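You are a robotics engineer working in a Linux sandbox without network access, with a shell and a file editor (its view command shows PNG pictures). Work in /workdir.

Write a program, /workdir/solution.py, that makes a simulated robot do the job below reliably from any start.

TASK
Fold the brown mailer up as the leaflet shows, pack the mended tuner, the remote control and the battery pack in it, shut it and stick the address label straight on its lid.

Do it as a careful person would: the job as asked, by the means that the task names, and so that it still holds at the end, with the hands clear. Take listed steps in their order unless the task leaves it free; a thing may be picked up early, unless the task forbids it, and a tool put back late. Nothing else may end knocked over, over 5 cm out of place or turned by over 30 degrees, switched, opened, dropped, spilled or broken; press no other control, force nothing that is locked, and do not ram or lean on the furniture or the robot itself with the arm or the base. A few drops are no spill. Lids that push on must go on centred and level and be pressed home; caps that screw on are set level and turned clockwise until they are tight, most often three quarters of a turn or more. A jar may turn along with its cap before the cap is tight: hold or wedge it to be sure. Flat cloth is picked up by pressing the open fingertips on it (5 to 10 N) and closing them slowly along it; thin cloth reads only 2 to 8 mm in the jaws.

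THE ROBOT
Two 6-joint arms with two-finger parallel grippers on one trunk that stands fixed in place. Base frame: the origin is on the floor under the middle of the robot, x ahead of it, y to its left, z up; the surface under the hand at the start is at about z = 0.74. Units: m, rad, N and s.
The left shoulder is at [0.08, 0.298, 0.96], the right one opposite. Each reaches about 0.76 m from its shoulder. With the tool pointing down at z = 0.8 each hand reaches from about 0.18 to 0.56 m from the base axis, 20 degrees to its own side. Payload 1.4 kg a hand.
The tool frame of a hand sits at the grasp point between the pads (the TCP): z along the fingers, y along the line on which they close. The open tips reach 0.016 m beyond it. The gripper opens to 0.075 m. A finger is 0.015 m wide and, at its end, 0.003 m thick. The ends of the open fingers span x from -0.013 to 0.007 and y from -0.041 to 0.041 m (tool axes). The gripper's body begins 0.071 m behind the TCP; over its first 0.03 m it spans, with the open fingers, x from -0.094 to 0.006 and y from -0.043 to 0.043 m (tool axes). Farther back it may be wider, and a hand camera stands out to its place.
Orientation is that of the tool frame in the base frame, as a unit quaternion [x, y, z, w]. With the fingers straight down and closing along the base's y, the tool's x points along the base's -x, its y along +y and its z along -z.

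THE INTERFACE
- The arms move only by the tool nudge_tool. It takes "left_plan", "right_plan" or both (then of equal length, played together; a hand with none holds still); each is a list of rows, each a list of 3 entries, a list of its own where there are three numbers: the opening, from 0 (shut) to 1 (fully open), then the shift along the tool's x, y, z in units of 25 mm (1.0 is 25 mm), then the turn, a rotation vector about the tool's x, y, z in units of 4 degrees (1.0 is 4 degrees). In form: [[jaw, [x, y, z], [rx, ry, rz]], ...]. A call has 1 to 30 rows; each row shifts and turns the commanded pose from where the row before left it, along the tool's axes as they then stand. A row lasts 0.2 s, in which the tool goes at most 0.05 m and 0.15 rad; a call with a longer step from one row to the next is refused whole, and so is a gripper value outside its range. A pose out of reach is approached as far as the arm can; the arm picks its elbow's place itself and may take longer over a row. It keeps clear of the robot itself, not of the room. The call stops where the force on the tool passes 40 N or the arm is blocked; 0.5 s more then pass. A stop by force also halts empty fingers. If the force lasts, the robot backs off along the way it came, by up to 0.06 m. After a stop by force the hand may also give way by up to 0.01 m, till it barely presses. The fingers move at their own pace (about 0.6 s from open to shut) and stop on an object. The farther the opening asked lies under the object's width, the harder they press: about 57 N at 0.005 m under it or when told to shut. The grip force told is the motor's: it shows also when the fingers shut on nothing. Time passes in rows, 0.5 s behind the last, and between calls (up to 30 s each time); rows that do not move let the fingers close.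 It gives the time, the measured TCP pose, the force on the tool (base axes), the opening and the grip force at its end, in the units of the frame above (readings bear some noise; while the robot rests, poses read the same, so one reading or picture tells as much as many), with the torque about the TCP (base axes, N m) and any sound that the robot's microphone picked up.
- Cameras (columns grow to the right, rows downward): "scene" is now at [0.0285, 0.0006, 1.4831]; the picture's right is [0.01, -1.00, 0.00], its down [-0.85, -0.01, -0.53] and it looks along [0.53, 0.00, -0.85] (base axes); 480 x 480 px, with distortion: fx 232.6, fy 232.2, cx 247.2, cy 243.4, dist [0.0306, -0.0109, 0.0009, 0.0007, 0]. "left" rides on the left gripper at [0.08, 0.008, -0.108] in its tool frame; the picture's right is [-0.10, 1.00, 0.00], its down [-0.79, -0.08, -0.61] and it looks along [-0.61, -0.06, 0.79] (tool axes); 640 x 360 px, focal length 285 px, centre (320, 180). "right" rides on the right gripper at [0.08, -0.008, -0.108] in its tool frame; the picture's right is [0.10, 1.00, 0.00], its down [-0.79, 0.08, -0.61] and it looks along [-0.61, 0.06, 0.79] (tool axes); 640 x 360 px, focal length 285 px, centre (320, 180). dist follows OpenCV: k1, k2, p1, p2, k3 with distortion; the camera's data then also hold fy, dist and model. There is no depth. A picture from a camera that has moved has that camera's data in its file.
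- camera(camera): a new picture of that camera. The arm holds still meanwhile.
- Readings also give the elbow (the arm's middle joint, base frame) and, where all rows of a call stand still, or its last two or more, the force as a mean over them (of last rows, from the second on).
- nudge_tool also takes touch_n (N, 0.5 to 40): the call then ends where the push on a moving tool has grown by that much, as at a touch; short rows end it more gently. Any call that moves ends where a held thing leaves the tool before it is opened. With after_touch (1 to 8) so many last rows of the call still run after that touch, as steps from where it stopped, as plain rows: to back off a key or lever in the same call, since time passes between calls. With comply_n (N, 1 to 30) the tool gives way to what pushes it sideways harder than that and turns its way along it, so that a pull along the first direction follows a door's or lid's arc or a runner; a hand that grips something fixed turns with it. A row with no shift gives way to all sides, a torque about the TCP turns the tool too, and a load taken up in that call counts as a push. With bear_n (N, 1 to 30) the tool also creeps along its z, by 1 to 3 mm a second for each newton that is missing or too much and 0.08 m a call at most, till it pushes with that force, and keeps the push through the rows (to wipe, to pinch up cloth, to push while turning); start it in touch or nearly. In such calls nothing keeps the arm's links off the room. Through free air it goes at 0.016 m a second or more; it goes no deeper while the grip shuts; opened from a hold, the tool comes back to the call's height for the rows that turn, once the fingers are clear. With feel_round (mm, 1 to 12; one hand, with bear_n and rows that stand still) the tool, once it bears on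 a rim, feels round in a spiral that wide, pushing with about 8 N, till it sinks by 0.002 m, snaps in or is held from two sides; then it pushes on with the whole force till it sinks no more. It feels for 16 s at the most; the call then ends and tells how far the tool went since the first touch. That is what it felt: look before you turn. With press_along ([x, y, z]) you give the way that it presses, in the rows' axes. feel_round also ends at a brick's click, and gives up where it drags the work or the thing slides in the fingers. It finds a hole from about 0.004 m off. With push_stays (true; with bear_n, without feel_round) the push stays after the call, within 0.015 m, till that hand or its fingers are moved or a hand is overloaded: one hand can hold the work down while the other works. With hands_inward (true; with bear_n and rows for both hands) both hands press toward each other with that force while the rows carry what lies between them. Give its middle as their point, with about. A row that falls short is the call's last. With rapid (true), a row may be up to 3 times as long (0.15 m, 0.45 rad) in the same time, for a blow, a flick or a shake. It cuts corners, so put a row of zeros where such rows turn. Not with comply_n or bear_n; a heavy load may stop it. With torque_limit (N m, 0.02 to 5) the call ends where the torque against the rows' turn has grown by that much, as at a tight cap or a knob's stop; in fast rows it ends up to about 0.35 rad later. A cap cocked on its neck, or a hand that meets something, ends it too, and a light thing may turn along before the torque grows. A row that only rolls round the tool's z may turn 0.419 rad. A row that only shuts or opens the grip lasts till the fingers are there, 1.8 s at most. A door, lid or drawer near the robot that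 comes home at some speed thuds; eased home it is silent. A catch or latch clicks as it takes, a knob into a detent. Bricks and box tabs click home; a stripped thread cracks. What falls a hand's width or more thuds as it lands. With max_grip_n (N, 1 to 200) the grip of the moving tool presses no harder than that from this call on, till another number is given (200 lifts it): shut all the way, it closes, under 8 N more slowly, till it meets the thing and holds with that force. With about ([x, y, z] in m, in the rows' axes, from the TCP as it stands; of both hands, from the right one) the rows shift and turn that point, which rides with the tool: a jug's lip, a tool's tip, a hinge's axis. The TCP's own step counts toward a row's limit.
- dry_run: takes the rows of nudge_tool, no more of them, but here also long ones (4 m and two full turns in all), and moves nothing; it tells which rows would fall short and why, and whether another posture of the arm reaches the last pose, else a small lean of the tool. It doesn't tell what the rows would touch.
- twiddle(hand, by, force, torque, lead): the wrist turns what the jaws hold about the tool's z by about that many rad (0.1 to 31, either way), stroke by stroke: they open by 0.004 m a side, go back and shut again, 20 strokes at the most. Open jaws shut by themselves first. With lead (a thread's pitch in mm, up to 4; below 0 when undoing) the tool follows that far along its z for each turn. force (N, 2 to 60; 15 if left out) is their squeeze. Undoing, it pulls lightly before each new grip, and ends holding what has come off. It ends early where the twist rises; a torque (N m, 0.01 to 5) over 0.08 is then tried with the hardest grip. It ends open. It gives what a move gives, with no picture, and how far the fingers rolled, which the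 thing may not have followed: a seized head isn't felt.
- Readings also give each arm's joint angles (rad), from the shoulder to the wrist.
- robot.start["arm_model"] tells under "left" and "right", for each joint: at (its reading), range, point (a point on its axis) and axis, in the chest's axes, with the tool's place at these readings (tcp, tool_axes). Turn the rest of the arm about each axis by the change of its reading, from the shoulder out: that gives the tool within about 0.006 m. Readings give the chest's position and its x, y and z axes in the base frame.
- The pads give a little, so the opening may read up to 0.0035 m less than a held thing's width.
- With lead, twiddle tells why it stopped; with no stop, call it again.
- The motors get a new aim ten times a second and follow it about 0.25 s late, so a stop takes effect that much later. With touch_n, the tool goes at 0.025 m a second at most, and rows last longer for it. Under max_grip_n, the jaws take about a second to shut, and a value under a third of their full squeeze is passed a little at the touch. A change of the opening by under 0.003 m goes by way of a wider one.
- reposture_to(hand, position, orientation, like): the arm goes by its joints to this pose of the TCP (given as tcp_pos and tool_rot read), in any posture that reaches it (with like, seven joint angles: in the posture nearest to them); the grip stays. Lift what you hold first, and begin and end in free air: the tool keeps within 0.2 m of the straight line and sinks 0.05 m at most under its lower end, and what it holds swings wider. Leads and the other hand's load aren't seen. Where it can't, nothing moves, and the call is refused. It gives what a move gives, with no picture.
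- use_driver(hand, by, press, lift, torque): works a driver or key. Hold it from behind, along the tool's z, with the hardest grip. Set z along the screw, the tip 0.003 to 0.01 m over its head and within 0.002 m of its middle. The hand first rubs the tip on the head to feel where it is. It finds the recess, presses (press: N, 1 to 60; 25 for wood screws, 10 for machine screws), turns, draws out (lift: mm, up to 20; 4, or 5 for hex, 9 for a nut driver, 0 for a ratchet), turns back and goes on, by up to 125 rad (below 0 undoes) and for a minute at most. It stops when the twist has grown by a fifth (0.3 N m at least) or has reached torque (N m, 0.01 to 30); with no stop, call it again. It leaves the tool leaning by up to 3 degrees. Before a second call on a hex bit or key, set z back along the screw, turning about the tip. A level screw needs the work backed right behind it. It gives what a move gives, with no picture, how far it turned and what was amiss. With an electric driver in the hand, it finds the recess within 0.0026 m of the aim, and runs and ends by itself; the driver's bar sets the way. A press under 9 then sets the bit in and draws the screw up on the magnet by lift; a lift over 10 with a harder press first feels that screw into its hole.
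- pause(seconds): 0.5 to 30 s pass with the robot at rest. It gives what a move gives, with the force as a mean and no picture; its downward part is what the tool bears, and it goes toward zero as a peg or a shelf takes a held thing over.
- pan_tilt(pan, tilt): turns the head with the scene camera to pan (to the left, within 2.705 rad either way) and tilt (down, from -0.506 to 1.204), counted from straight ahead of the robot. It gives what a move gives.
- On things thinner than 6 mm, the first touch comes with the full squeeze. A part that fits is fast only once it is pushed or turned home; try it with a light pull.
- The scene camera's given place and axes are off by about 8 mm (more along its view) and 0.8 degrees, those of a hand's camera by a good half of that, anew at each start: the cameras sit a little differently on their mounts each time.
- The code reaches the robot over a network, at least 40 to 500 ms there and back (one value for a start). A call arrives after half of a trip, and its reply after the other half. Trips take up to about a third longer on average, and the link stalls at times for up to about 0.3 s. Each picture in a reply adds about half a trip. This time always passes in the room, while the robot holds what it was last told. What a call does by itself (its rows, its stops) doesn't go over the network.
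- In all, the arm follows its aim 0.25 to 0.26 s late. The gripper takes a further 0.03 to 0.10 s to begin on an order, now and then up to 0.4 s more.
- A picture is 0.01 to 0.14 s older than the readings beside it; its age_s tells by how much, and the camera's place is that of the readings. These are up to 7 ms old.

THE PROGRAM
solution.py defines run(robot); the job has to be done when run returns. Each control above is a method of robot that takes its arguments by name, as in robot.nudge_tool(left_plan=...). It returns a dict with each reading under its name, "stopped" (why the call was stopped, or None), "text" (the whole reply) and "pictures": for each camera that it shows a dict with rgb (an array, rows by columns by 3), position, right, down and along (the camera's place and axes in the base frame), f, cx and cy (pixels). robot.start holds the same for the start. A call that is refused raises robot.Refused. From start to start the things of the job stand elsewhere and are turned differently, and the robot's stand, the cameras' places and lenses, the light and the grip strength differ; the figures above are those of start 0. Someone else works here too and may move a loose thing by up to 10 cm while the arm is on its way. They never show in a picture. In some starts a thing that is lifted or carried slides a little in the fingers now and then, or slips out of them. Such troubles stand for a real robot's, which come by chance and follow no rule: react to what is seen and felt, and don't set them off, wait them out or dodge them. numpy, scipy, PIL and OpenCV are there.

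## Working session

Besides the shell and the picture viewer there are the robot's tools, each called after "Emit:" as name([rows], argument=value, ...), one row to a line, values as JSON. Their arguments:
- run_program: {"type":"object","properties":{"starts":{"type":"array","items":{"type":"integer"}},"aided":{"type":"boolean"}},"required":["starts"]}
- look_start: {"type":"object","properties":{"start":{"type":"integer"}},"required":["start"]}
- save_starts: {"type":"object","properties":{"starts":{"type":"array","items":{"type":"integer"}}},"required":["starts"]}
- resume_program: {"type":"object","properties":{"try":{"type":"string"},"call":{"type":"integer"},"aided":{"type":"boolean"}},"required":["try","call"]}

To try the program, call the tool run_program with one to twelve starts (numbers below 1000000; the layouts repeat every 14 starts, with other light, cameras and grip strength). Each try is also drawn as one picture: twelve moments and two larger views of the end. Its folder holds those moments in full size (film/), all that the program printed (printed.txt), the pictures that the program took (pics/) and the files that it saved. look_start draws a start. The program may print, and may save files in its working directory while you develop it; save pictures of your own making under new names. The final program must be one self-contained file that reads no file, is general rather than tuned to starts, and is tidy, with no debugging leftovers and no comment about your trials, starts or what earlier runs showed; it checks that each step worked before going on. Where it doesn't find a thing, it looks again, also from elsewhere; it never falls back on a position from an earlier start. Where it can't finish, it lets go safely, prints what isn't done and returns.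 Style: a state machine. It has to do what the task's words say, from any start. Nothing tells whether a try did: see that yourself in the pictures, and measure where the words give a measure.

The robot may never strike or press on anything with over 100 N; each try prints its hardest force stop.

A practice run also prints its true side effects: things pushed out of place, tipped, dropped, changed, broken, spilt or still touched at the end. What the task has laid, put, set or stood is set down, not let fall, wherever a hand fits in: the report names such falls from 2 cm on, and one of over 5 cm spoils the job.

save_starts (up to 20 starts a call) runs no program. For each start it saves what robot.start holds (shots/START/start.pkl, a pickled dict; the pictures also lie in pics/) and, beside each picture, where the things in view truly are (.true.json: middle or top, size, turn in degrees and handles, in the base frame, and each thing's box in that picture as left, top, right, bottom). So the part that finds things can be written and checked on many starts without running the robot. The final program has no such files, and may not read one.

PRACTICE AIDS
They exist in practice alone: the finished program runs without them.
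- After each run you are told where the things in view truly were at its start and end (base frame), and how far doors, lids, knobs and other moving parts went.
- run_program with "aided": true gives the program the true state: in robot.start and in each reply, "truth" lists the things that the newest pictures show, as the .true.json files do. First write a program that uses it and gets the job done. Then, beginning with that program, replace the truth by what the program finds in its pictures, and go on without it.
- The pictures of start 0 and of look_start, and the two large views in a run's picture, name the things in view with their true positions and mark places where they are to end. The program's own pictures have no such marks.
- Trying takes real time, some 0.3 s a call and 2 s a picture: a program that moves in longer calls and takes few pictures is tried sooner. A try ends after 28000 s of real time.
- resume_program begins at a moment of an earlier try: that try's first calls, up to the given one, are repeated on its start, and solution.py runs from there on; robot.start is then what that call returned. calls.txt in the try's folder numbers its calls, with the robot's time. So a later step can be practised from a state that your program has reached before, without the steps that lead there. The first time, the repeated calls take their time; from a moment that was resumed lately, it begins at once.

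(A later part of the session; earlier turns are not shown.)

```bash
cd /workdir && cat src/a_motion.py src/d_mailer.py src/e_job.py dev.py
```

```text
import numpy as np
import cv2
from scipy import ndimage
from scipy.optimize import least_squares
from scipy.spatial.transform import Rotation

# ---------------------------------------------------------------- geometry

X, Y, Z = np.eye(3)
HANDS = ("left", "right")
DOWN = np.diag([-1.0, 1.0, -1.0])
TIP = np.array([0.0, 0.0, 0.016])  # end of the fingers in the tool frame
JAW_MAX = 0.075


def vec(*v):
    return np.array(v, float)


def unit(v):
    return np.asarray(v, float) / np.linalg.norm(v)


def expm(w):
    return cv2.Rodrigues(np.asarray(w, float))[0]


def logm(R):
    return Rotation.from_matrix(R).as_rotvec()


def rot(axis, deg):
    return expm(unit(axis) * np.radians(deg))


def sind(deg):
    return np.sin(np.radians(deg))


def cosd(deg):
    return np.cos(np.radians(deg))


def wrap(deg, period=360.0):
    return (deg + period / 2) % period - period / 2


def ori(yaw=0.0, pitch=0.0, roll=0.0):
    """Fingers down, leaned by pitch toward the heading yaw, then rolled about themselves."""
    return rot(Z, yaw) @ rot(Y, -pitch) @ DOWN @ rot(Z, roll)


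def newton_step(misses, x, size=1e-5):
    """One Gauss-Newton step toward the least squares of misses(x)."""
    r = misses(x)
    J = np.array([misses(x + size * e) - r for e in np.eye(len(x))]).T / size
    return x - np.linalg.lstsq(J, r, rcond=None)[0]


class Failed(Exception):
    """A step did not work."""


# ---------------------------------------------------------------- arms

JOINTS = [0, 1, 3, 4, 5, 6]
STIFFNESS = vec(80, 80, 80, 10, 10, 10)  # N m / rad
LAG = vec(0, 0, 0, 0.45, 0.45, 0.45)  # rows by which the wrist follows later than the arm
PLAY = np.radians([0.22, 0.09, 0.0, 0.04, 0.09, 0.08])  # by which a link trails its motor
# An arm's errors: link angles minus motor readings (6), shift of the tool (3), shift and turn of the camera's mount (6).
ERROR_GUESS = np.r_[np.radians([0.0, 0.0, 0.4, 0.0, 0.0, 0.0]), np.zeros(9)]
ERROR_SPREAD = np.r_[np.radians([0.5, 0.5, 0.5, 3.0, 3.0, 3.0]), [0.002] * 3, [0.004] * 3, [0.008] * 3]
MIDDLE_POSTURE = vec(0.0, 0.55, 1.5, 0.9, 1.57, 0.0)
LIMIT_MARGIN = 0.10


class Pose:
    """Where the fingertips are to be, the opening, and the force that they are to exert."""

    def __init__(self, p, R, jaw=0.0, push=(0, 0, 0)):
        self.p, self.R, self.jaw, self.push = np.array(p, float), R, jaw, np.array(push, float)

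    def but(self, by=(0, 0, 0), jaw=None, push=(0, 0, 0)):
        return Pose(self.p + by, self.R, self.jaw if jaw is None else jaw, push)

    def toward(self, other, s):
        return Pose(self.p + s * (other.p - self.p), self.R @ expm(s * logm(self.R.T @ other.R)),
                    self.jaw + s * (other.jaw - self.jaw), self.push + s * (other.push - self.push))


class Arm:
    def __init__(self, start, hand):
        model, chest = start["arm_model"][hand], np.array(start["chest position"])
        self.hand = hand
        self.side = 1 if hand == "left" else -1
        self.q0 = np.array(model["at"])[JOINTS]
        self.limits = np.array(model["range"])[JOINTS] + [LIMIT_MARGIN, -LIMIT_MARGIN]
        self.limits[2, 0] = 0.42  # the elbow stays bent
        self.points = np.array(model["point"])[JOINTS] + chest
        self.axes = np.array([unit(model["axis"][j]) for j in JOINTS])
        self.R0 = Rotation.from_matrix(np.array(model["tool_axes"]).T).as_matrix()
        self.p0 = np.array(model["tcp"]) + chest + self.R0 @ TIP
        self.read(start)
        self.sent = Pose(self.p0 - self.R0 @ TIP, self.R0, self.width)
        self.way = np.zeros(6)
        self.set_errors(ERROR_GUESS)
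        self.miss = 0.0
        self.q_goal = self.drawn = self.q.copy()
        self.goal = Pose(*self.true_fk(self.q)[:2], self.width)

    def read(self, reply):
        self.q = np.array(reply[self.hand + "_joint angles"])[JOINTS]
        self.width = reply[self.hand + "_gripper_width"]
        self.force = np.array(reply[self.hand + "_ft_force"])

    def aim_is_reading(self, reply):
        self.sent = Pose(reply[self.hand + "_tcp_pos"], Rotation.from_quat(reply[self.hand + "_tool_rot"]).as_matrix(), self.sent.jaw)

    def fk(self, q):
        """Fingertip place, tool axes and Jacobian as the robot itself reckons them."""
        R, t = np.eye(3), np.zeros(3)
        points, axes = np.zeros((6, 3)), np.zeros((6, 3))
        for i in range(6):
            points[i], axes[i] = R @ self.points[i] + t, R @ self.axes[i]
            R = R @ expm(self.axes[i] * (q[i] - self.q0[i]))
            t = points[i] - R @ self.points[i]
        p = R @ self.p0 + t
        a, r = axes.T, (p - points).T
        return p, R @ self.R0, np.concatenate([a[[1, 2, 0]] * r[[2, 0, 1]] - a[[2, 0, 1]] * r[[1, 2, 0]], a])

    def set_errors(self, errors):
        self.errors, self.offset, self.mount = errors, errors[:6], errors[9:]
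        self.shift = errors[6:9] + self.fk(MIDDLE_POSTURE)[0] - self.fk(MIDDLE_POSTURE + self.offset)[0]

    def true_fk(self, q):
        p, R, J = self.fk(q + self.offset)
        return p + self.shift, R, J

    def solve(self, p, R, q=None):
        """Joint readings that bring the fingertips to a pose, and by how much they miss it."""
        q = (self.q_goal if q is None else q).copy()
        weight = vec(1, 1, 1, 0.1, 0.1, 0.1)
        for _ in range(60):
            pc, Rc, J = self.true_fk(q)
            e = weight * np.r_[p - pc, logm(R @ Rc.T)]
            J = weight[:, None] * J
            dq = np.linalg.solve(J.T @ J + 2e-5 * np.eye(6), J.T @ e)
            stuck = ((q <= self.limits[:, 0]) & (dq < 0)) | ((q >= self.limits[:, 1]) & (dq > 0))
            if stuck.any():
                J[:, stuck] = 0
                dq = np.linalg.solve(J.T @ J + 2e-5 * np.eye(6), J.T @ e)
            if np.abs(dq).max() < 1e-4:
                break
            q = np.clip(q + dq * min(1.0, 0.3 / np.abs(dq).max()), *self.limits.T)
        return q, np.linalg.norm(e)

    def friction(self, q):
        """How far each joint trails its aim (rad); the shoulder's share grows with its load."""
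        shoulder = np.clip(0.0165 + 0.016 * np.sin(q[1]), 0.010, 0.031)
        return vec(0.005, shoulder, 0.0175, 0.015, 0.0125, 0.0125) + PLAY

    @property
    def now(self):
        return Pose(*self.true_fk(self.q - PLAY * self.way)[:2], self.goal.jaw)

    def aims(self, poses, lead):
        """Aims for a run of poses; each joint's aim leads by its friction and by the push asked for."""
        aims = []
        if not self.goal.push.any():
            self.drawn = self.q - PLAY * self.way
        for pose in poses:
            q, miss = self.solve(pose.p, pose.R)
            self.miss = max(self.miss, miss)
            give = self.fk(q)[2][:3].T @ pose.push / STIFFNESS
            change = q + 0.2 * give - self.drawn
            moving = np.abs(change) > 0.002
            self.way = np.where(moving, np.sign(change), self.way)
            self.drawn = self.drawn + change * moving
            aim = np.clip(q + lead * self.way * self.friction(q) + give + LAG * (q - self.q_goal), *(self.limits + [-0.03, 0.03]).T)
            p, R, _ = self.fk(aim)
            aims.append(Pose(p - R @ TIP, R, pose.jaw))
            self.q_goal, self.goal = q, pose
        return aims

    def row(self, aim):
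        shift = self.sent.R.T @ (aim.p - self.sent.p)
        turn = np.degrees(logm(self.sent.R.T @ aim.R))
        self.sent = aim
        return [float(np.clip(aim.jaw / JAW_MAX, 0, 1)), (shift / 0.025).tolist(), (turn / 4).tolist()]


def between(first, keys, shift, turn, load=np.inf):
    """Fills in steps between keys, each {arm: Pose}, so that none is longer than the bounds."""
    last, steps = dict(first), []
    for key in keys:
        n = 1
        for arm, pose in key.items():
            was = last[arm]
            size = max(np.linalg.norm(pose.p - was.p) / shift, np.linalg.norm(logm(was.R.T @ pose.R)) / turn,
                       np.linalg.norm(pose.push - was.push) / load)
            n = max(n, int(np.ceil(size - 1e-6)))
        steps += [{arm: was.toward(key.get(arm, was), i / n) for arm, was in last.items()} for i in range(1, n + 1)]
        last.update(key)
    return steps


class Body:
    def __init__(self, robot):
        self.robot = robot
        self.arms = {hand: Arm(robot.start, hand) for hand in HANDS}
        self.left, self.right = self.arms["left"], self.arms["right"]
        self.reply = robot.start

    def take(self, reply):
        self.reply = reply
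        for arm in self.arms.values():
            arm.read(reply)
            if "commanded pose is now the measured one" in reply["text"]:
                arm.aim_is_reading(reply)
        for arm in self.arms.values():
            if arm.hand + " hand out of reach" in reply["text"]:
                self.agree_on_aim(arm)

    def agree_on_aim(self, arm):
        """After a row has fallen short the robot's aim is unknown: it is set to where the hand is."""
        arm.aim_is_reading(self.reply)
        try:
            self.take(self.robot.reposture_to(hand=arm.hand, position=self.reply[arm.hand + "_tcp_pos"],
                                              orientation=self.reply[arm.hand + "_tool_rot"], like=self.reply[arm.hand + "_joint angles"]))
        except self.robot.Refused as refusal:
            print("The hand's aim could not be set:", refusal)

    def move(self, *keys, speed=0.12, rest=1, lead=1.0, **options):
        """Goes through keys, each {arm: Pose}; the arms of one key arrive together."""
        arms = [arm for arm in self.arms.values() if any(arm in key for key in keys)]
        steps = between({arm: arm.goal for arm in arms}, keys, 0.2 * speed, min(0.1, 0.02 + speed), min(2.5, 40 * speed))
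        steps += steps[-1:] * rest
        for i in range(0, len(steps), 26):
            aims = zip(*[arm.aims([step[arm] for step in steps[i:i + 26]], lead) for arm in arms])
            aims = between({arm: arm.sent for arm in arms}, [dict(zip(arms, aim)) for aim in aims], 0.049, 0.148)
            for j in range(0, len(aims), 30):
                plans = {arm.hand + "_plan": [arm.row(aim[arm]) for aim in aims[j:j + 30]] for arm in arms}
                self.take(self.robot.nudge_tool(**plans, **options))


# ---------------------------------------------------------------- the mailer as it folds

def panel_table():
    """Each panel's parent, hinge point, hinge axis and outline, all on the flat blank. Paired panels are (name, side)."""
    def both_sides(*half):
        return list(half) + [(u, -v) for u, v in half[::-1]]

    table = {"floor": (None, (0, 0), Y, both_sides((-0.064, 0.103), (0.064, 0.103))),
             "front": ("floor", (-0.064, 0), Y, both_sides((-0.064, 0.1005), (-0.137, 0.1005))),
             "back": ("floor", (0.064, 0), -Y, both_sides((0.064, 0.1005), (0.1377, 0.1005))),
             "lid": ("back", (0.1377, 0), -Y, both_sides((0.1377, 0.092), (0.262, 0.092))),
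             "tuck": ("lid", (0.262, 0), -Y, both_sides((0.262, 0.088), (0.305, 0.088), (0.323, 0.08), (0.3295, 0.062)))}
    for s in (1, -1):
        def add(name, parent, hinge, *outline):
            table[name, s] = (parent, (0, s * hinge), s * X, [(u, s * v) for u, v in outline])

        for name, t in (("front", -1), ("back", 1)):
            ear = (0.067, 0.1005), (0.067, 0.157), (0.071, 0.161), (0.119, 0.161), (0.133, 0.136), (0.1346, 0.1005)
            add(name + " ear", name, 0.1005, *[(t * u, v) for u, v in ear])
        add("outer", "floor", 0.103, (-0.0653, 0.103), (-0.0653, 0.1766), (0.0653, 0.1766), (0.0653, 0.103))
        add("top", ("outer", s), 0.1766, (-0.061, 0.1766), (-0.061, 0.1833), (0.061, 0.1833), (0.061, 0.1766))
        add("inner", ("top", s), 0.1833, (-0.061, 0.1833), (-0.058, 0.254), (0.058, 0.254), (0.061, 0.1833))
        add("wing", "lid", 0.092, (0.141, 0.092), (0.165, 0.132), (0.193, 0.157), (0.232, 0.157), (0.2554, 0.092))
    return {name: (parent, vec(*hinge, CARD / 2), axis, np.array([(u, v, CARD / 2) for u, v in outline]))
            for name, (parent, hinge, axis, outline) in table.items()}


PANELS = panel_table()


def placement(panel, folds):
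    """The turn and shift that take a panel from the flat blank to where the folds (degrees by panel) put it."""
    parent, hinge, axis, _ = PANELS[panel]
    if parent is None:
        return np.eye(3), np.zeros(3)
    R, t = placement(parent, folds)
    turn = rot(axis, folds.get(panel, 0.0))
    return R @ turn, t + R @ (hinge - turn @ hinge)


def folded(panel, folds, points):
    R, t = placement(panel, folds)
    return np.asarray(points, float) @ R.T + t


def crease_moment(deg, length):
    """The moment (N m) with which a crease of some length resists its first folding."""
    return 0.0554 * length * min(deg, 0.25 * deg + 10.9)


# ---------------------------------------------------------------- the job

TABLE = 0.74


class Job(Body):
    def __init__(self, robot):
        super().__init__(robot)
        self.box = None

    def parked(self, arm):
        return Pose([0.27, arm.side * 0.42, 0.95], ori(arm.side * 10), JAW_MAX)

    def look(self, arm=None):
        name = arm.hand if arm else "scene"
        picture = self.robot.camera(camera=name)["pictures"][name]
        return HandView(picture, arm) if arm else View(picture)

    def viewpoint(self, arm, target, R, distance):
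        """The pose in which the hand's camera looks at a point from a distance."""
        camera, along = vec(0.08, 0.008 * arm.side, -0.124), unit([-0.61, -0.06 * arm.side, 0.79])
        return Pose(target - R @ (camera + distance * along), R, JAW_MAX)

    def find_blank(self):
        self.take(self.robot.pan_tilt(pan=0.0, tilt=1.05))
        self.move({arm: self.parked(arm) for arm in self.arms.values()}, speed=0.2)
        self.box, score = match_creases(self.look(), Frame([0.35, 0, TABLE], 0), 0.2, np.arange(-50, 51, 2))

    def measure_arms(self):
        """Each hand's camera looks at the blank from several sides, which tells where the fingers truly are."""
        views, tips = [], {}
        for arm in self.arms.values():
            own = []
            for u, v, heading, pitch, roll, distance in ((0.0, 0.0, -30, -15, -10, 0.26), (0.01, 0.03, -70, 5, 20, 0.22),
                                                         (0.03, 0.0, -40, -10, 70, 0.22), (0.0, -0.06, -40, 20, 0, 0.21),
                                                         (0.13, 0.0, -10, 0, -20, 0.24), (0.02, 0.08, -10, -10, -40, 0.21)):
                R = ori(arm.side * heading, pitch, arm.side * roll)
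                pose = self.viewpoint(arm, self.box.out([u, arm.side * v, 0]), R, distance)
                pose.p[0] += max(0.0, 0.2 - (pose.p + R @ vec(0.09, 0, -0.124))[0], 0.21 - (pose.p - 0.2 * R[:, 2])[0])
                self.move({arm: pose}, speed=0.2, rest=2)
                view = self.look(arm)
                view.seen = find_creases(view, self.box, 0.02 if own else 0.045)
                own.append(view)
                self.box = fit_arms(own, self.box, {})
            tips[arm] = find_fingertips(own)
            self.box = fit_arms(own, self.box, tips)
            for view in own:
                view.seen = find_creases(view, self.box, 0.01)
            views += own
            self.move({arm: arm.goal.but(by=0.08 * Z)}, {arm: self.parked(arm)}, speed=0.2)
        self.box = fit_arms(views, self.box, tips)
        self.views, self.tips = views, tips

    # -- poses and small skills

    def at(self, p, R, jaw=0.0, push=(0, 0, 0), finger=0):
        """A pose given in the mailer's axes; with finger 1 or -1, p is the place of that fingertip."""
        R = self.box.R @ R
        return Pose(self.box.out(p) - finger * jaw / 2 * R[:, 1], R, jaw, self.box.R @ vec(*push))

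    def on(self, panel, folds, p, R, jaw=0.0, push=(0, 0, 0), finger=0):
        """A pose given on the flat blank, carried along with a panel."""
        turn, shift = placement(panel, folds)
        return self.at(turn @ vec(*p) + shift, turn @ R, jaw, turn @ vec(*push), finger)

    def hold_down(self, arm, pose, force):
        self.move({arm: pose.but(0.012 * Z)}, speed=0.15)
        self.move({arm: pose}, speed=0.025)
        self.move({arm: pose.but(push=-force * Z)})

    def let_up(self, arm, height=0.03):
        self.move({arm: arm.goal.but()}, {arm: arm.goal.but(height * Z)})

    def pry(self, arm, hinge, outward, reach, length, R, angle):
        """Lifts the edge of a panel that lies on the table with the face of one finger, till its crease keeps a bend."""
        finger = np.sign(R[:, 1] @ outward)

        def edge(deg=0.0, along=0.0, down=0.0, beyond=0.0, above=0.0):
            ray, normal = cosd(deg) * outward + sind(deg) * Z, cosd(deg) * Z - sind(deg) * outward
            push = crease_moment(deg, length) / reach * normal - along * ray - down * Z
            return self.at(hinge + (reach + beyond) * ray + (above + 0.006 * abs(R[2, 0])) * Z, R, JAW_MAX, push, finger)

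        def slipped():
            return (arm.goal.p - arm.now.p) @ self.box.R @ outward > 0.013

        self.move({arm: edge(beyond=0.005, above=0.03)}, speed=0.2)
        for most in (6, angle, angle, 6, angle, angle):
            self.move({arm: edge(beyond=0.005, above=0.008)})
            self.move({arm: edge(beyond=0.005)}, speed=0.02)
            self.move(*[{arm: edge(0, along, down)} for along, down in ((1, 0), (1, 7), (2, 0), (2, 7), (4, 5), (4.5, 0))], speed=0.04)
            show(self, 'in', arm.hand[0])
            for deg in np.linspace(0, most, 2 + most // 12)[1:]:
                self.move({arm: edge(deg, 5.0)}, speed=0.03)
                show(self, f'arc{deg:.0f}', arm.hand[0])
                if slipped():
                    break
            else:
                deg = 0.5 * most
                self.move({arm: edge(deg, 3.0)}, {arm: edge(deg, beyond=0.004).but()}, speed=0.04)
                if most == angle:
                    return self.move({arm: edge(deg, beyond=0.012).but()}, {arm: edge(deg, beyond=0.012, above=0.04).but()})
            self.move({arm: edge(deg, beyond=0.01).but()})
            show(self, 'free', '')
        raise Failed("a panel's edge could not be lifted from the table")cat: dev.py: No such file or directory
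```

```bash
cd /workdir && cat src/dev.py src/exp19.py src/exp20.py src/exp21.py build.sh last.sh; cat mock.py
```

```text
# ---------------------------------------------------------------- development helpers
import pickle, time
np.set_printoptions(precision=4, suppress=True, linewidth=220)
SHORT = {'front wall': 'F', 'back wall': 'B', 'lid': 'Lid', 'tuck flap': 'T', 'left front ear': 'lfe', 'right front ear': 'rfe', 'left back ear': 'lbe', 'right back ear': 'rbe',
         'left outer wall': 'lo', 'left wall top': 'lt', 'left inner wall': 'li', 'right outer wall': 'ro', 'right wall top': 'rt', 'right inner wall': 'ri', 'left lid wing': 'lw', 'right lid wing': 'rw'}
TR = {}
FRESH = set()
_log = open('log.txt', 'w')
_print = print
def print(*a):
    _print(*a, file=_log, flush=True)
def note(r):
    FRESH.clear()
    for t in r.get('truth') or []:
        TR[t['name']] = t; FRESH.add(t['name'])
    extra = [l for l in r['text'].split('\n') if not l.startswith(('t:', 'left_', 'right_', 'chest', 'head', 'left joints', 'right joints', 'taken', 'stops so far'))]
    if extra: print('   !!', ' | '.join(extra)[:400])
_take = Body.take
def take(self, r):
    _take(self, r); note(r)
    for a in self.arms.values():
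        if getattr(a, 'miss', 0) > 0.002: print('   !! miss', a.hand, round(a.miss, 4), a.q_goal); a.miss = 0
Body.take = take
def true_box():
    t = TR['brown mailer']
    return vec(*t['centre'][:2], 0.74), rot(Z, t['yaw'] + 90)
def show(b, tag='', who='lr'):
    t = TR['brown mailer']; o, R = b.box.o, b.box.R
    s = ' '.join(f"{v}={TR['brown mailer ' + k]['now']:.0f}" for k, v in SHORT.items() if 'brown mailer ' + k in FRESH and abs(TR['brown mailer ' + k]['now']) > 0.5)
    f = lambda v: '(' + ','.join(f'{x * 1000:.0f}' for x in v) + ')'
    print(f"{b.reply['t']:.0f}s {tag}: box{f(t['centre'])} y{t['yaw'] + 90:.0f} t{t['tilt']} {s} |", ' '.join(f"{a.hand[0]}{f(R.T @ (a.now.p - o))}e{f(R.T @ (a.now.p - a.goal.p))}r{f(R.T @ np.degrees(logm(a.now.R @ a.goal.R.T)) / 1000)}F{f(R.T @ a.force / 1000)}" for a in b.arms.values() if a.hand[0] in who))
def cal_report(j):
    print('box', j.box.o, j.box.yaw, 'true', TR.get('brown mailer'))
    print([(len(v.seen[0]), round(float(np.median(abs(line_misses(v, j.box, v.seen)))), 1)) for v in j.views])
    for a in j.arms.values():
        v = next(v for v in j.views if v.arm is a)
        print(a.hand, np.degrees(a.offset).round(1), (a.errors[6:12] * 1000).round(1), (v.project(finger_corners(v.width), *v.mounted()) - j.tips[a]).ravel().round(1))
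class Spy:
    def __init__(s, robot): s.r = robot; s.n = 0; s.start = robot.start; s.Refused = robot.Refused; note(robot.start)
    def __getattr__(s, k):
        def f(**kw):
            s.n += 1
            r = getattr(s.r, k)(**kw)
            if k == 'camera': note(r)
            return r
        return f
class _P(pickle.Pickler):
    def persistent_id(s, o):
        if isinstance(o, Spy): return 'robot'
        if isinstance(o, type) and o.__module__ == Spy.__module__ and globals().get(o.__name__) is o: return o.__name__
def freeze(o, name):
    with open(name, 'wb') as f: _P(f).dump(o)
def thaw(name, robot=None):
    u = pickle.Unpickler.__new__(type('U', (pickle.Unpickler,), {'persistent_load': lambda s, k: robot if k == 'robot' else globals()[k]}))
    u.__init__(open(name, 'rb')); return u.load()
def ck(j, name):
    freeze((j, dict(TR), j.robot.n), f'ck_{name}.pkl'); print(f'## checkpoint {name}: call {j.robot.n} t {j.reply["t"]}')
def resume(robot, path):
    spy = Spy(robot); fresh = dict(TR)
    j, tr, spy.n = thaw('/workdir/runs/' + path + '.pkl', spy); TR.update(tr); TR.update(fresh)
    if hasattr(type(robot), 'adopt'): robot.adopt(j)
    return j
def at(j,p,R,jaw=0.0,push=(0,0,0),finger=0):
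    R=j.box.R@R
    return Pose(j.box.out(p)-finger*jaw/2*R[:,1],R,jaw,j.box.R@vec(*push))
def on(j,panel,folds,p,R,jaw=0.0,push=(0,0,0),finger=0):
    Rp,t=placement(panel,folds);return at(j,Rp@vec(*p)+t,Rp@R,jaw,Rp@vec(*push),finger)
def retrack(j):
    if hasattr(type(j.robot.r),'adopt'): return
    t=TR['brown mailer']
    if not hasattr(j,'bias'): j.bias=(j.box.o[:2]-t['centre'][:2],j.box.yaw-t['yaw'])
    j.box=Frame([*(j.bias[0]+t['centre'][:2]),TABLE],j.bias[1]+t['yaw'])
def moment(th,length): return 0.0554*length*min(th,0.25*th+10.9)
def wing(j,A,th,lid,ph,al,jaw=0.0,push=(0,0,0),out=0.0):
    s=A.side
    return j.on(('wing',s),{'back':th,'lid':lid,('wing',s):ph},(0.187+out*sind(al),s*(0.122+out*cosd(al)),0.0015),ori(-s*(90+al),90,-s*90),jaw,push)
def run(robot):
    j=resume(robot,'014_start12/ck_cal');retrack(j)
    L,R=j.left,j.right
    hold=j.at((0.19,-0.02,0.004),ori(45,35))
    j.move({R:hold.but(0.05*Z),L:j.at((0.2,0.14,0.06),ori(0,15),0.075)},speed=0.2)
    j.hold_down(R,hold,12)
    j.pry(L,vec(0.208,0.092,0),Y,0.065,0.114,rot(X,-10)@ori(0,18),35)
    show(j,'pried');j.let_up(R);retrack(j)
    hold=j.at((-0.01,0.04,0.004),ori(55,30))
    Rs=placement(('wing',1),{('wing',1):35})[0]@ori(-65,90,-90);f=-np.sign(Rs[2,1])
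    j.move({R:hold.but(0.03*Z),L:j.at((0.18,0.18,0.05),Rs,0.04,finger=f)},speed=0.2)
    j.hold_down(R,hold,14);ck(j,'pried')
    j.move({L:j.at((0.185,0.17,0.007),Rs,0.04,finger=f)},speed=0.08)
    j.move({L:j.at((0.19,0.122,0.007),Rs,0.04,finger=f)},speed=0.05);show(j,'under');j.look(L)
    j.move({L:wing(j,L,0,0,35,-25,0.01)},{L:wing(j,L,0,0,35,-25)},speed=0.03,rest=6,max_grip_n=12);show(j,f'pinch {L.width}')
    for th,ph,al in ((15,32,-22),(30,28,-15),(50,22,-5),(70,12,12),(85,5,25),(97,0,30)):
        j.move({L:wing(j,L,th,min(10,th/3),ph,al,push=(0,sind(ph)*-0,crease_moment(th,0.2)/0.12))},speed=0.06);show(j,f'carry{th}')
    j.look();ck(j,'up')
def wing(j,A,th,lid,ph,al,jaw=0.0,push=(0,0,0),out=0.0,extra=(0,0,0)):
    s=A.side;out-=0.014
    P=j.on(('wing',s),{'back':th,'lid':lid,('wing',s):ph},(0.192+out*sind(al),s*(0.134+out*cosd(al)),0.0015),ori(-s*(90+al),90,-s*90),jaw,push)
    P.push=P.push+j.box.R@vec(*extra);return P
def run(robot):
    j=resume(robot,'033_start12/ck_pried');retrack(j)
    L,R=j.left,j.right
    Rs=placement(('wing',1),{('wing',1):35})[0]@ori(-65,90,-90);f=-np.sign(Rs[2,1])
    j.move({L:j.at((0.185,0.17,0.007),Rs,0.04,finger=f)},speed=0.08)
    j.move({L:j.at((0.195,0.122,0.009),Rs,0.04,finger=f)},speed=0.05);show(j,'under')
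    j.move({L:wing(j,L,0,0,35,-25,0.01)},{L:wing(j,L,0,0,35,-25)},speed=0.03,rest=6,max_grip_n=12);show(j,f'pinch {L.width}')
    j.move(*[{L:wing(j,L,th,min(10,th/3),ph,al,push=(0,0,crease_moment(th,0.2)/0.12))} for th,ph,al in ((15,32,-22),(30,28,-15),(50,22,-5),(70,12,12),(85,5,25),(97,0,30))],speed=0.06);show(j,'up')
    j.move({L:wing(j,L,88,3,0,30,extra=(-1.5,0,-4))},max_grip_n=60,rest=3);show(j,'eased')
    j.let_up(R);show(j,'holder off')
    j.move({R:j.at((-0.03,-0.1,0.08),ori(55,35,30),0.05)},{R:wing(j,R,88,3,0,30,0.05,out=0.06)},speed=0.15);retrack(j)
    j.move({R:wing(j,R,88,3,0,30,0.05)},speed=0.08);j.look();j.look(R)
    j.move({R:wing(j,R,88,3,0,30)},rest=5,max_grip_n=60);show(j,f'both {L.width} {R.width}');ck(j,'both')
    def both(th,lid,extra=(0,0,0)): return {A:wing(j,A,th,lid,0,30,extra=extra) for A in (L,R)}
    j.move(both(82,0));show(j,'easy')
    j.box=Frame([0.45,0,TABLE],0);j.move(both(82,0),speed=0.06);show(j,'moved');retrack(j)
    for th,lid,ex in ((85,3,(-1.5,0,-5)),(100,8,(-2,0,-5)),(115,10,(-1.5,0,-3.5)),(130,12,(-1,0,-2.5))):
        j.move(both(th,lid,ex),speed=0.06);show(j,f'over{th}')
    j.look()
    for th,lid,ex in ((110,6,(-1,0,-2)),(90,0,(0,0,-1))):
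        j.move(both(th,lid,ex),speed=0.06);show(j,f'back{th}')
    j.move({A:A.goal.but(jaw=0.05) for A in (L,R)},rest=4);show(j,'free');ck(j,'back')
def run(robot):
    j=resume(robot,'034_start12/ck_back')
    L,R=j.left,j.right
    j.move({A:A.goal.but(-0.06*A.goal.R[:,2]) for A in (L,R)})
    hold=j.at((0.02,0.04,0.004),ori(-85,35))
    Rp=rot(Y,-12)@ori(90,6)
    j.move({L:j.at((-0.01,0.17,0.1),ori(-80,45,-45)),R:j.at((-0.06,-0.17,0.1),ori(80,35,45),0.075)},{L:hold.but(0.03*Z),R:j.at((-0.11,-0.04,0.05),Rp,0.075)},speed=0.2)
    j.look();retrack(j);show(j,'ready');hold=j.at((0.02,0.04,0.004),ori(-85,35))
    j.hold_down(L,hold,13)
    j.pry(R,vec(-0.064,-0.035,0),-X,0.073,0.2,Rp,35);show(j,'pried');retrack(j);ck(j,'fpried')
    Rs=rot(Y,-24)@ori(90,22)
    def sweep(th,load=1.0,back=0.0):
        ray,n=vec(-cosd(th),0,sind(th)),vec(sind(th),0,cosd(th))
        p=vec(-0.064,-0.035,0.0015)+0.073*ray-0.012*vec(-cosd(max(th,72)),0,sind(max(th,72)))-(0.004+back)*vec(sind(max(th,72)),0,cosd(max(th,72)))
        F=load*crease_moment(th,0.2)/0.065
        return j.at(p,Rs,0,F*n-load*max(0,(60-th)/20)*ray)
    s0=sweep(15,0,0.012);s0.p[2]=TABLE+0.006
    j.move({R:s0.but(0.03*Z)},{R:s0});j.move({R:sweep(15,0.3)},speed=0.04);show(j,'under')
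    for th in (30,50,70,90,110,133):
        j.move({R:sweep(th)},speed=0.05);show(j,f'sweep{th}')
    j.look()
    j.move({R:sweep(110,0.5)},{R:sweep(85,0)},{R:sweep(75,0,0.01)},speed=0.06);show(j,'free');j.look();ck(j,'front')
cat src/[a-z]_*.py src/dev.py src/$1.py > solution.py
#!/bin/bash
d=$(ls -d /workdir/runs/* | tail -1); n=$(basename $d | cut -d_ -f1)
for r in /workdir/runs/${n}_*; do echo "== $r"; cat $r/log.txt; done
"""Kinematic stand-in for the robot: catches crashes and reach problems offline."""
import sys, pickle, json, runpy, os, numpy as np
from scipy.spatial.transform import Rotation as Rot
sys.path.insert(0,'/workdir/src')
import kin
class Mock:
    class Refused(Exception): pass
    def __init__(s,n):
        s.start=pickle.load(open(f'/workdir/shots/{n}/start.pkl','rb'))
        T={}
        for c in ['scene','left','right']:
            for t in json.load(open(f'/workdir/shots/{n}/pics/000_{c}.true.json'))['things']: T[t['name']]=t
        s.truth=list(T.values()); s.start['truth']=s.truth
        s.K={h:kin.Kin(s.start,h) for h in('left','right')}
        s.q={h:k.q0.copy() for h,k in s.K.items()}; s.qc={h:k.q0.copy() for h,k in s.K.items()}
        s.c={h:k.fk(k.q0) for h,k in s.K.items()}; s.w={h:0.075 for h in s.K}; s.t=0; s.calls=0
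    def adopt(s,j):
        s.j=j;s.truth=[]
        for h,a in j.arms.items():
            s.q[h]=a.q.copy();s.qc[h]=a.q.copy();s.c[h]=(a.sent.p.copy(),a.sent.R.copy())
    def rep(s):
        r={'stopped':None,'text':'t: 0','t':s.t,'truth':s.truth,'pictures':{}}
        for h in s.K:
            r[h+'_joint angles']=list(np.insert(s.q[h],2,0)); r[h+'_gripper_width']=s.w[h]; r[h+'_ft_force']=[0,0,0]; r[h+'_torque']=[0,0,0]; r[h+'_gripper_force']=0
            p,R=s.K[h].fk(s.q[h]); r[h+'_tcp_pos']=list(p); r[h+'_tool_rot']=list(Rot.from_matrix(R).as_quat())
        return r
    def nudge_tool(s,**kw):
        s.calls+=1
        n=max(len(kw.get(h+'_plan',[])) for h in s.K);assert n<=30;worst={}
        for i in range(n):
            for h in s.K:
                if not kw.get(h+'_plan'): continue
                j,d,w=kw[h+'_plan'][i]
                d=np.array(d)*0.025;w=np.radians(np.array(w)*4)
                assert np.linalg.norm(d)<=0.05 and np.linalg.norm(w)<=0.15 and 0<=j<=1
                p,R=s.c[h]; s.c[h]=(p+R@d,R@Rot.from_rotvec(w).as_matrix()); s.w[h]=j*0.075
                s.qc[h],e=s.K[h].ik(*s.c[h],s.qc[h],8)
                f=np.array([0.005,0.0165+0.016*np.sin(s.qc[h][1]),0.0175,0.015,0.0125,0.0125])
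                s.q[h]=np.clip(s.q[h],s.qc[h]-f,s.qc[h]+f)
            for k,v in s.margins(kw,i==n-1).items(): worst[k]=min(v,worst.get(k,1))
        w=' '.join(f'{k}:{v*1000:.0f}' for k,v in worst.items() if v<0.02)
        if w: s.say('   !! margin',w)
        s.t+=0.2*n+0.9
        for h in s.K: s.q[h]=s.j.arms[h].q_goal.copy()
        return s.rep()
    def margins(s,kw,last):
        S={};o={};D=lambda a,b:np.linalg.norm(a[:,None]-b,axis=2).min()
        slab=lambda v:np.hypot(np.maximum(v[:,0]-0.15,0),np.maximum(np.maximum(v[:,2]-0.89,0.81-v[:,2]),0)).min()
        def sk(h,q):
            p,R,pts,_=s.K[h].fk(q,True)
            return (np.vstack([np.linspace(pts[i],pts[i+1],12) for i in (2,3,4)]),np.linspace(pts[5],p,8),(p+R@[0.085,0,-0.119])[None])
        for h in s.K:
            S[h]=sk(h,s.qc[h]);o[h[0]+'body']=min(slab(S[h][0])-0.068,slab(S[h][2])-0.03)
        P=[(S['left'],S['right'])]+[(S[h],sk(k,s.j.arms[k].q_goal)) for h,k in (('left','right'),('right','left')) if kw.get(h+'_plan') and (last or not kw.get(k+'_plan'))]
        o['arms']=min(D(a[0],b[0]) for a,b in P)-0.1;o['hand-arm']=min(min(D(a[0],b[1]),D(a[1],b[0])) for a,b in P)-0.09;o['cam-arm']=min(min(D(a[0],b[2]),D(a[2],b[0])) for a,b in P)-0.06
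        return o
    def pause(s,seconds): s.t+=seconds; return s.rep()
    def reposture_to(s,**k): return s.rep()
    def pan_tilt(s,**k): return s.rep()
    def camera(s,camera): return {'stopped':None,'text':'taken','truth':s.truth,'pictures':{camera:s.start['pictures'][camera]}}
if __name__=='__main__':
    np.seterr(all="ignore")
    os.makedirs('/tmp/mock',exist_ok=True); os.chdir('/tmp/mock')
    m=Mock(int(sys.argv[1])); g={'__name__':'sol'}; exec(compile(open('/workdir/solution.py').read(),'/workdir/solution.py','exec'),g)
    def measure(j):
        t=g['TR']['brown mailer'];j.box=g['Frame']([*t['centre'][:2],.74],t['yaw']+90)
    g['Job'].measure_arms=measure; g['cal_report']=lambda j:0
    m.say=g['print'];init=g['Body'].__init__
    def hook(j,r): m.j=j;init(j,r)
    g['Body'].__init__=hook
    sys.path.insert(0,'/workdir');import clear
    mv=g['Body'].move;aims=g['Arm'].aims;rec={}
    def aims2(a,poses,lead):
        q=a.q_goal
        for p in poses: q=a.solve(p.p,p.R,q)[0];rec.setdefault(a,[]).append((q,p.jaw))
        return aims(a,poses,lead)
    def move(j,*k,**o):
        rec.clear();r=mv(j,*k,**o);n=max(len(v) for v in rec.values());worst=(99,)
        for i in sorted(set(list(range(0,n,2))+[n-1])):
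            st=[rec[a][i] if a in rec else (a.q_goal,a.goal.jaw) for a in j.arms.values()]
            if np.linalg.norm(np.subtract(*[a.fk(q)[0] for a,(q,w) in zip(j.arms.values(),st)]))>0.4: continue
            c=clear.near(*[{k:v[::2] for k,v in clear.armparts(a,q,w).items()} for a,(q,w) in zip(j.arms.values(),st)],0.025)
            if c: worst=min(worst,c[0]+(f'{i+1}/{n}',))
        if worst[0]<99: m.say('   !! hands',*worst)
        return r
    g['Body'].move=move;g['Arm'].aims=aims2
    if 'resume(robot' in open('/workdir/solution.py').read().split('def run(')[-1]: m.start['truth']=[]
    g['run'](m)
    print('time',round(m.t),'calls',m.calls); out=[]
    for l in open('log.txt'):
        if '!!' in l: out.append(l.strip()[3:60].replace('margin ',''))
        elif out: print(l.split(':')[0].strip()[:30],'<-','; '.join(out));out=[]
    if out: print('end <-','; '.join(out))
```

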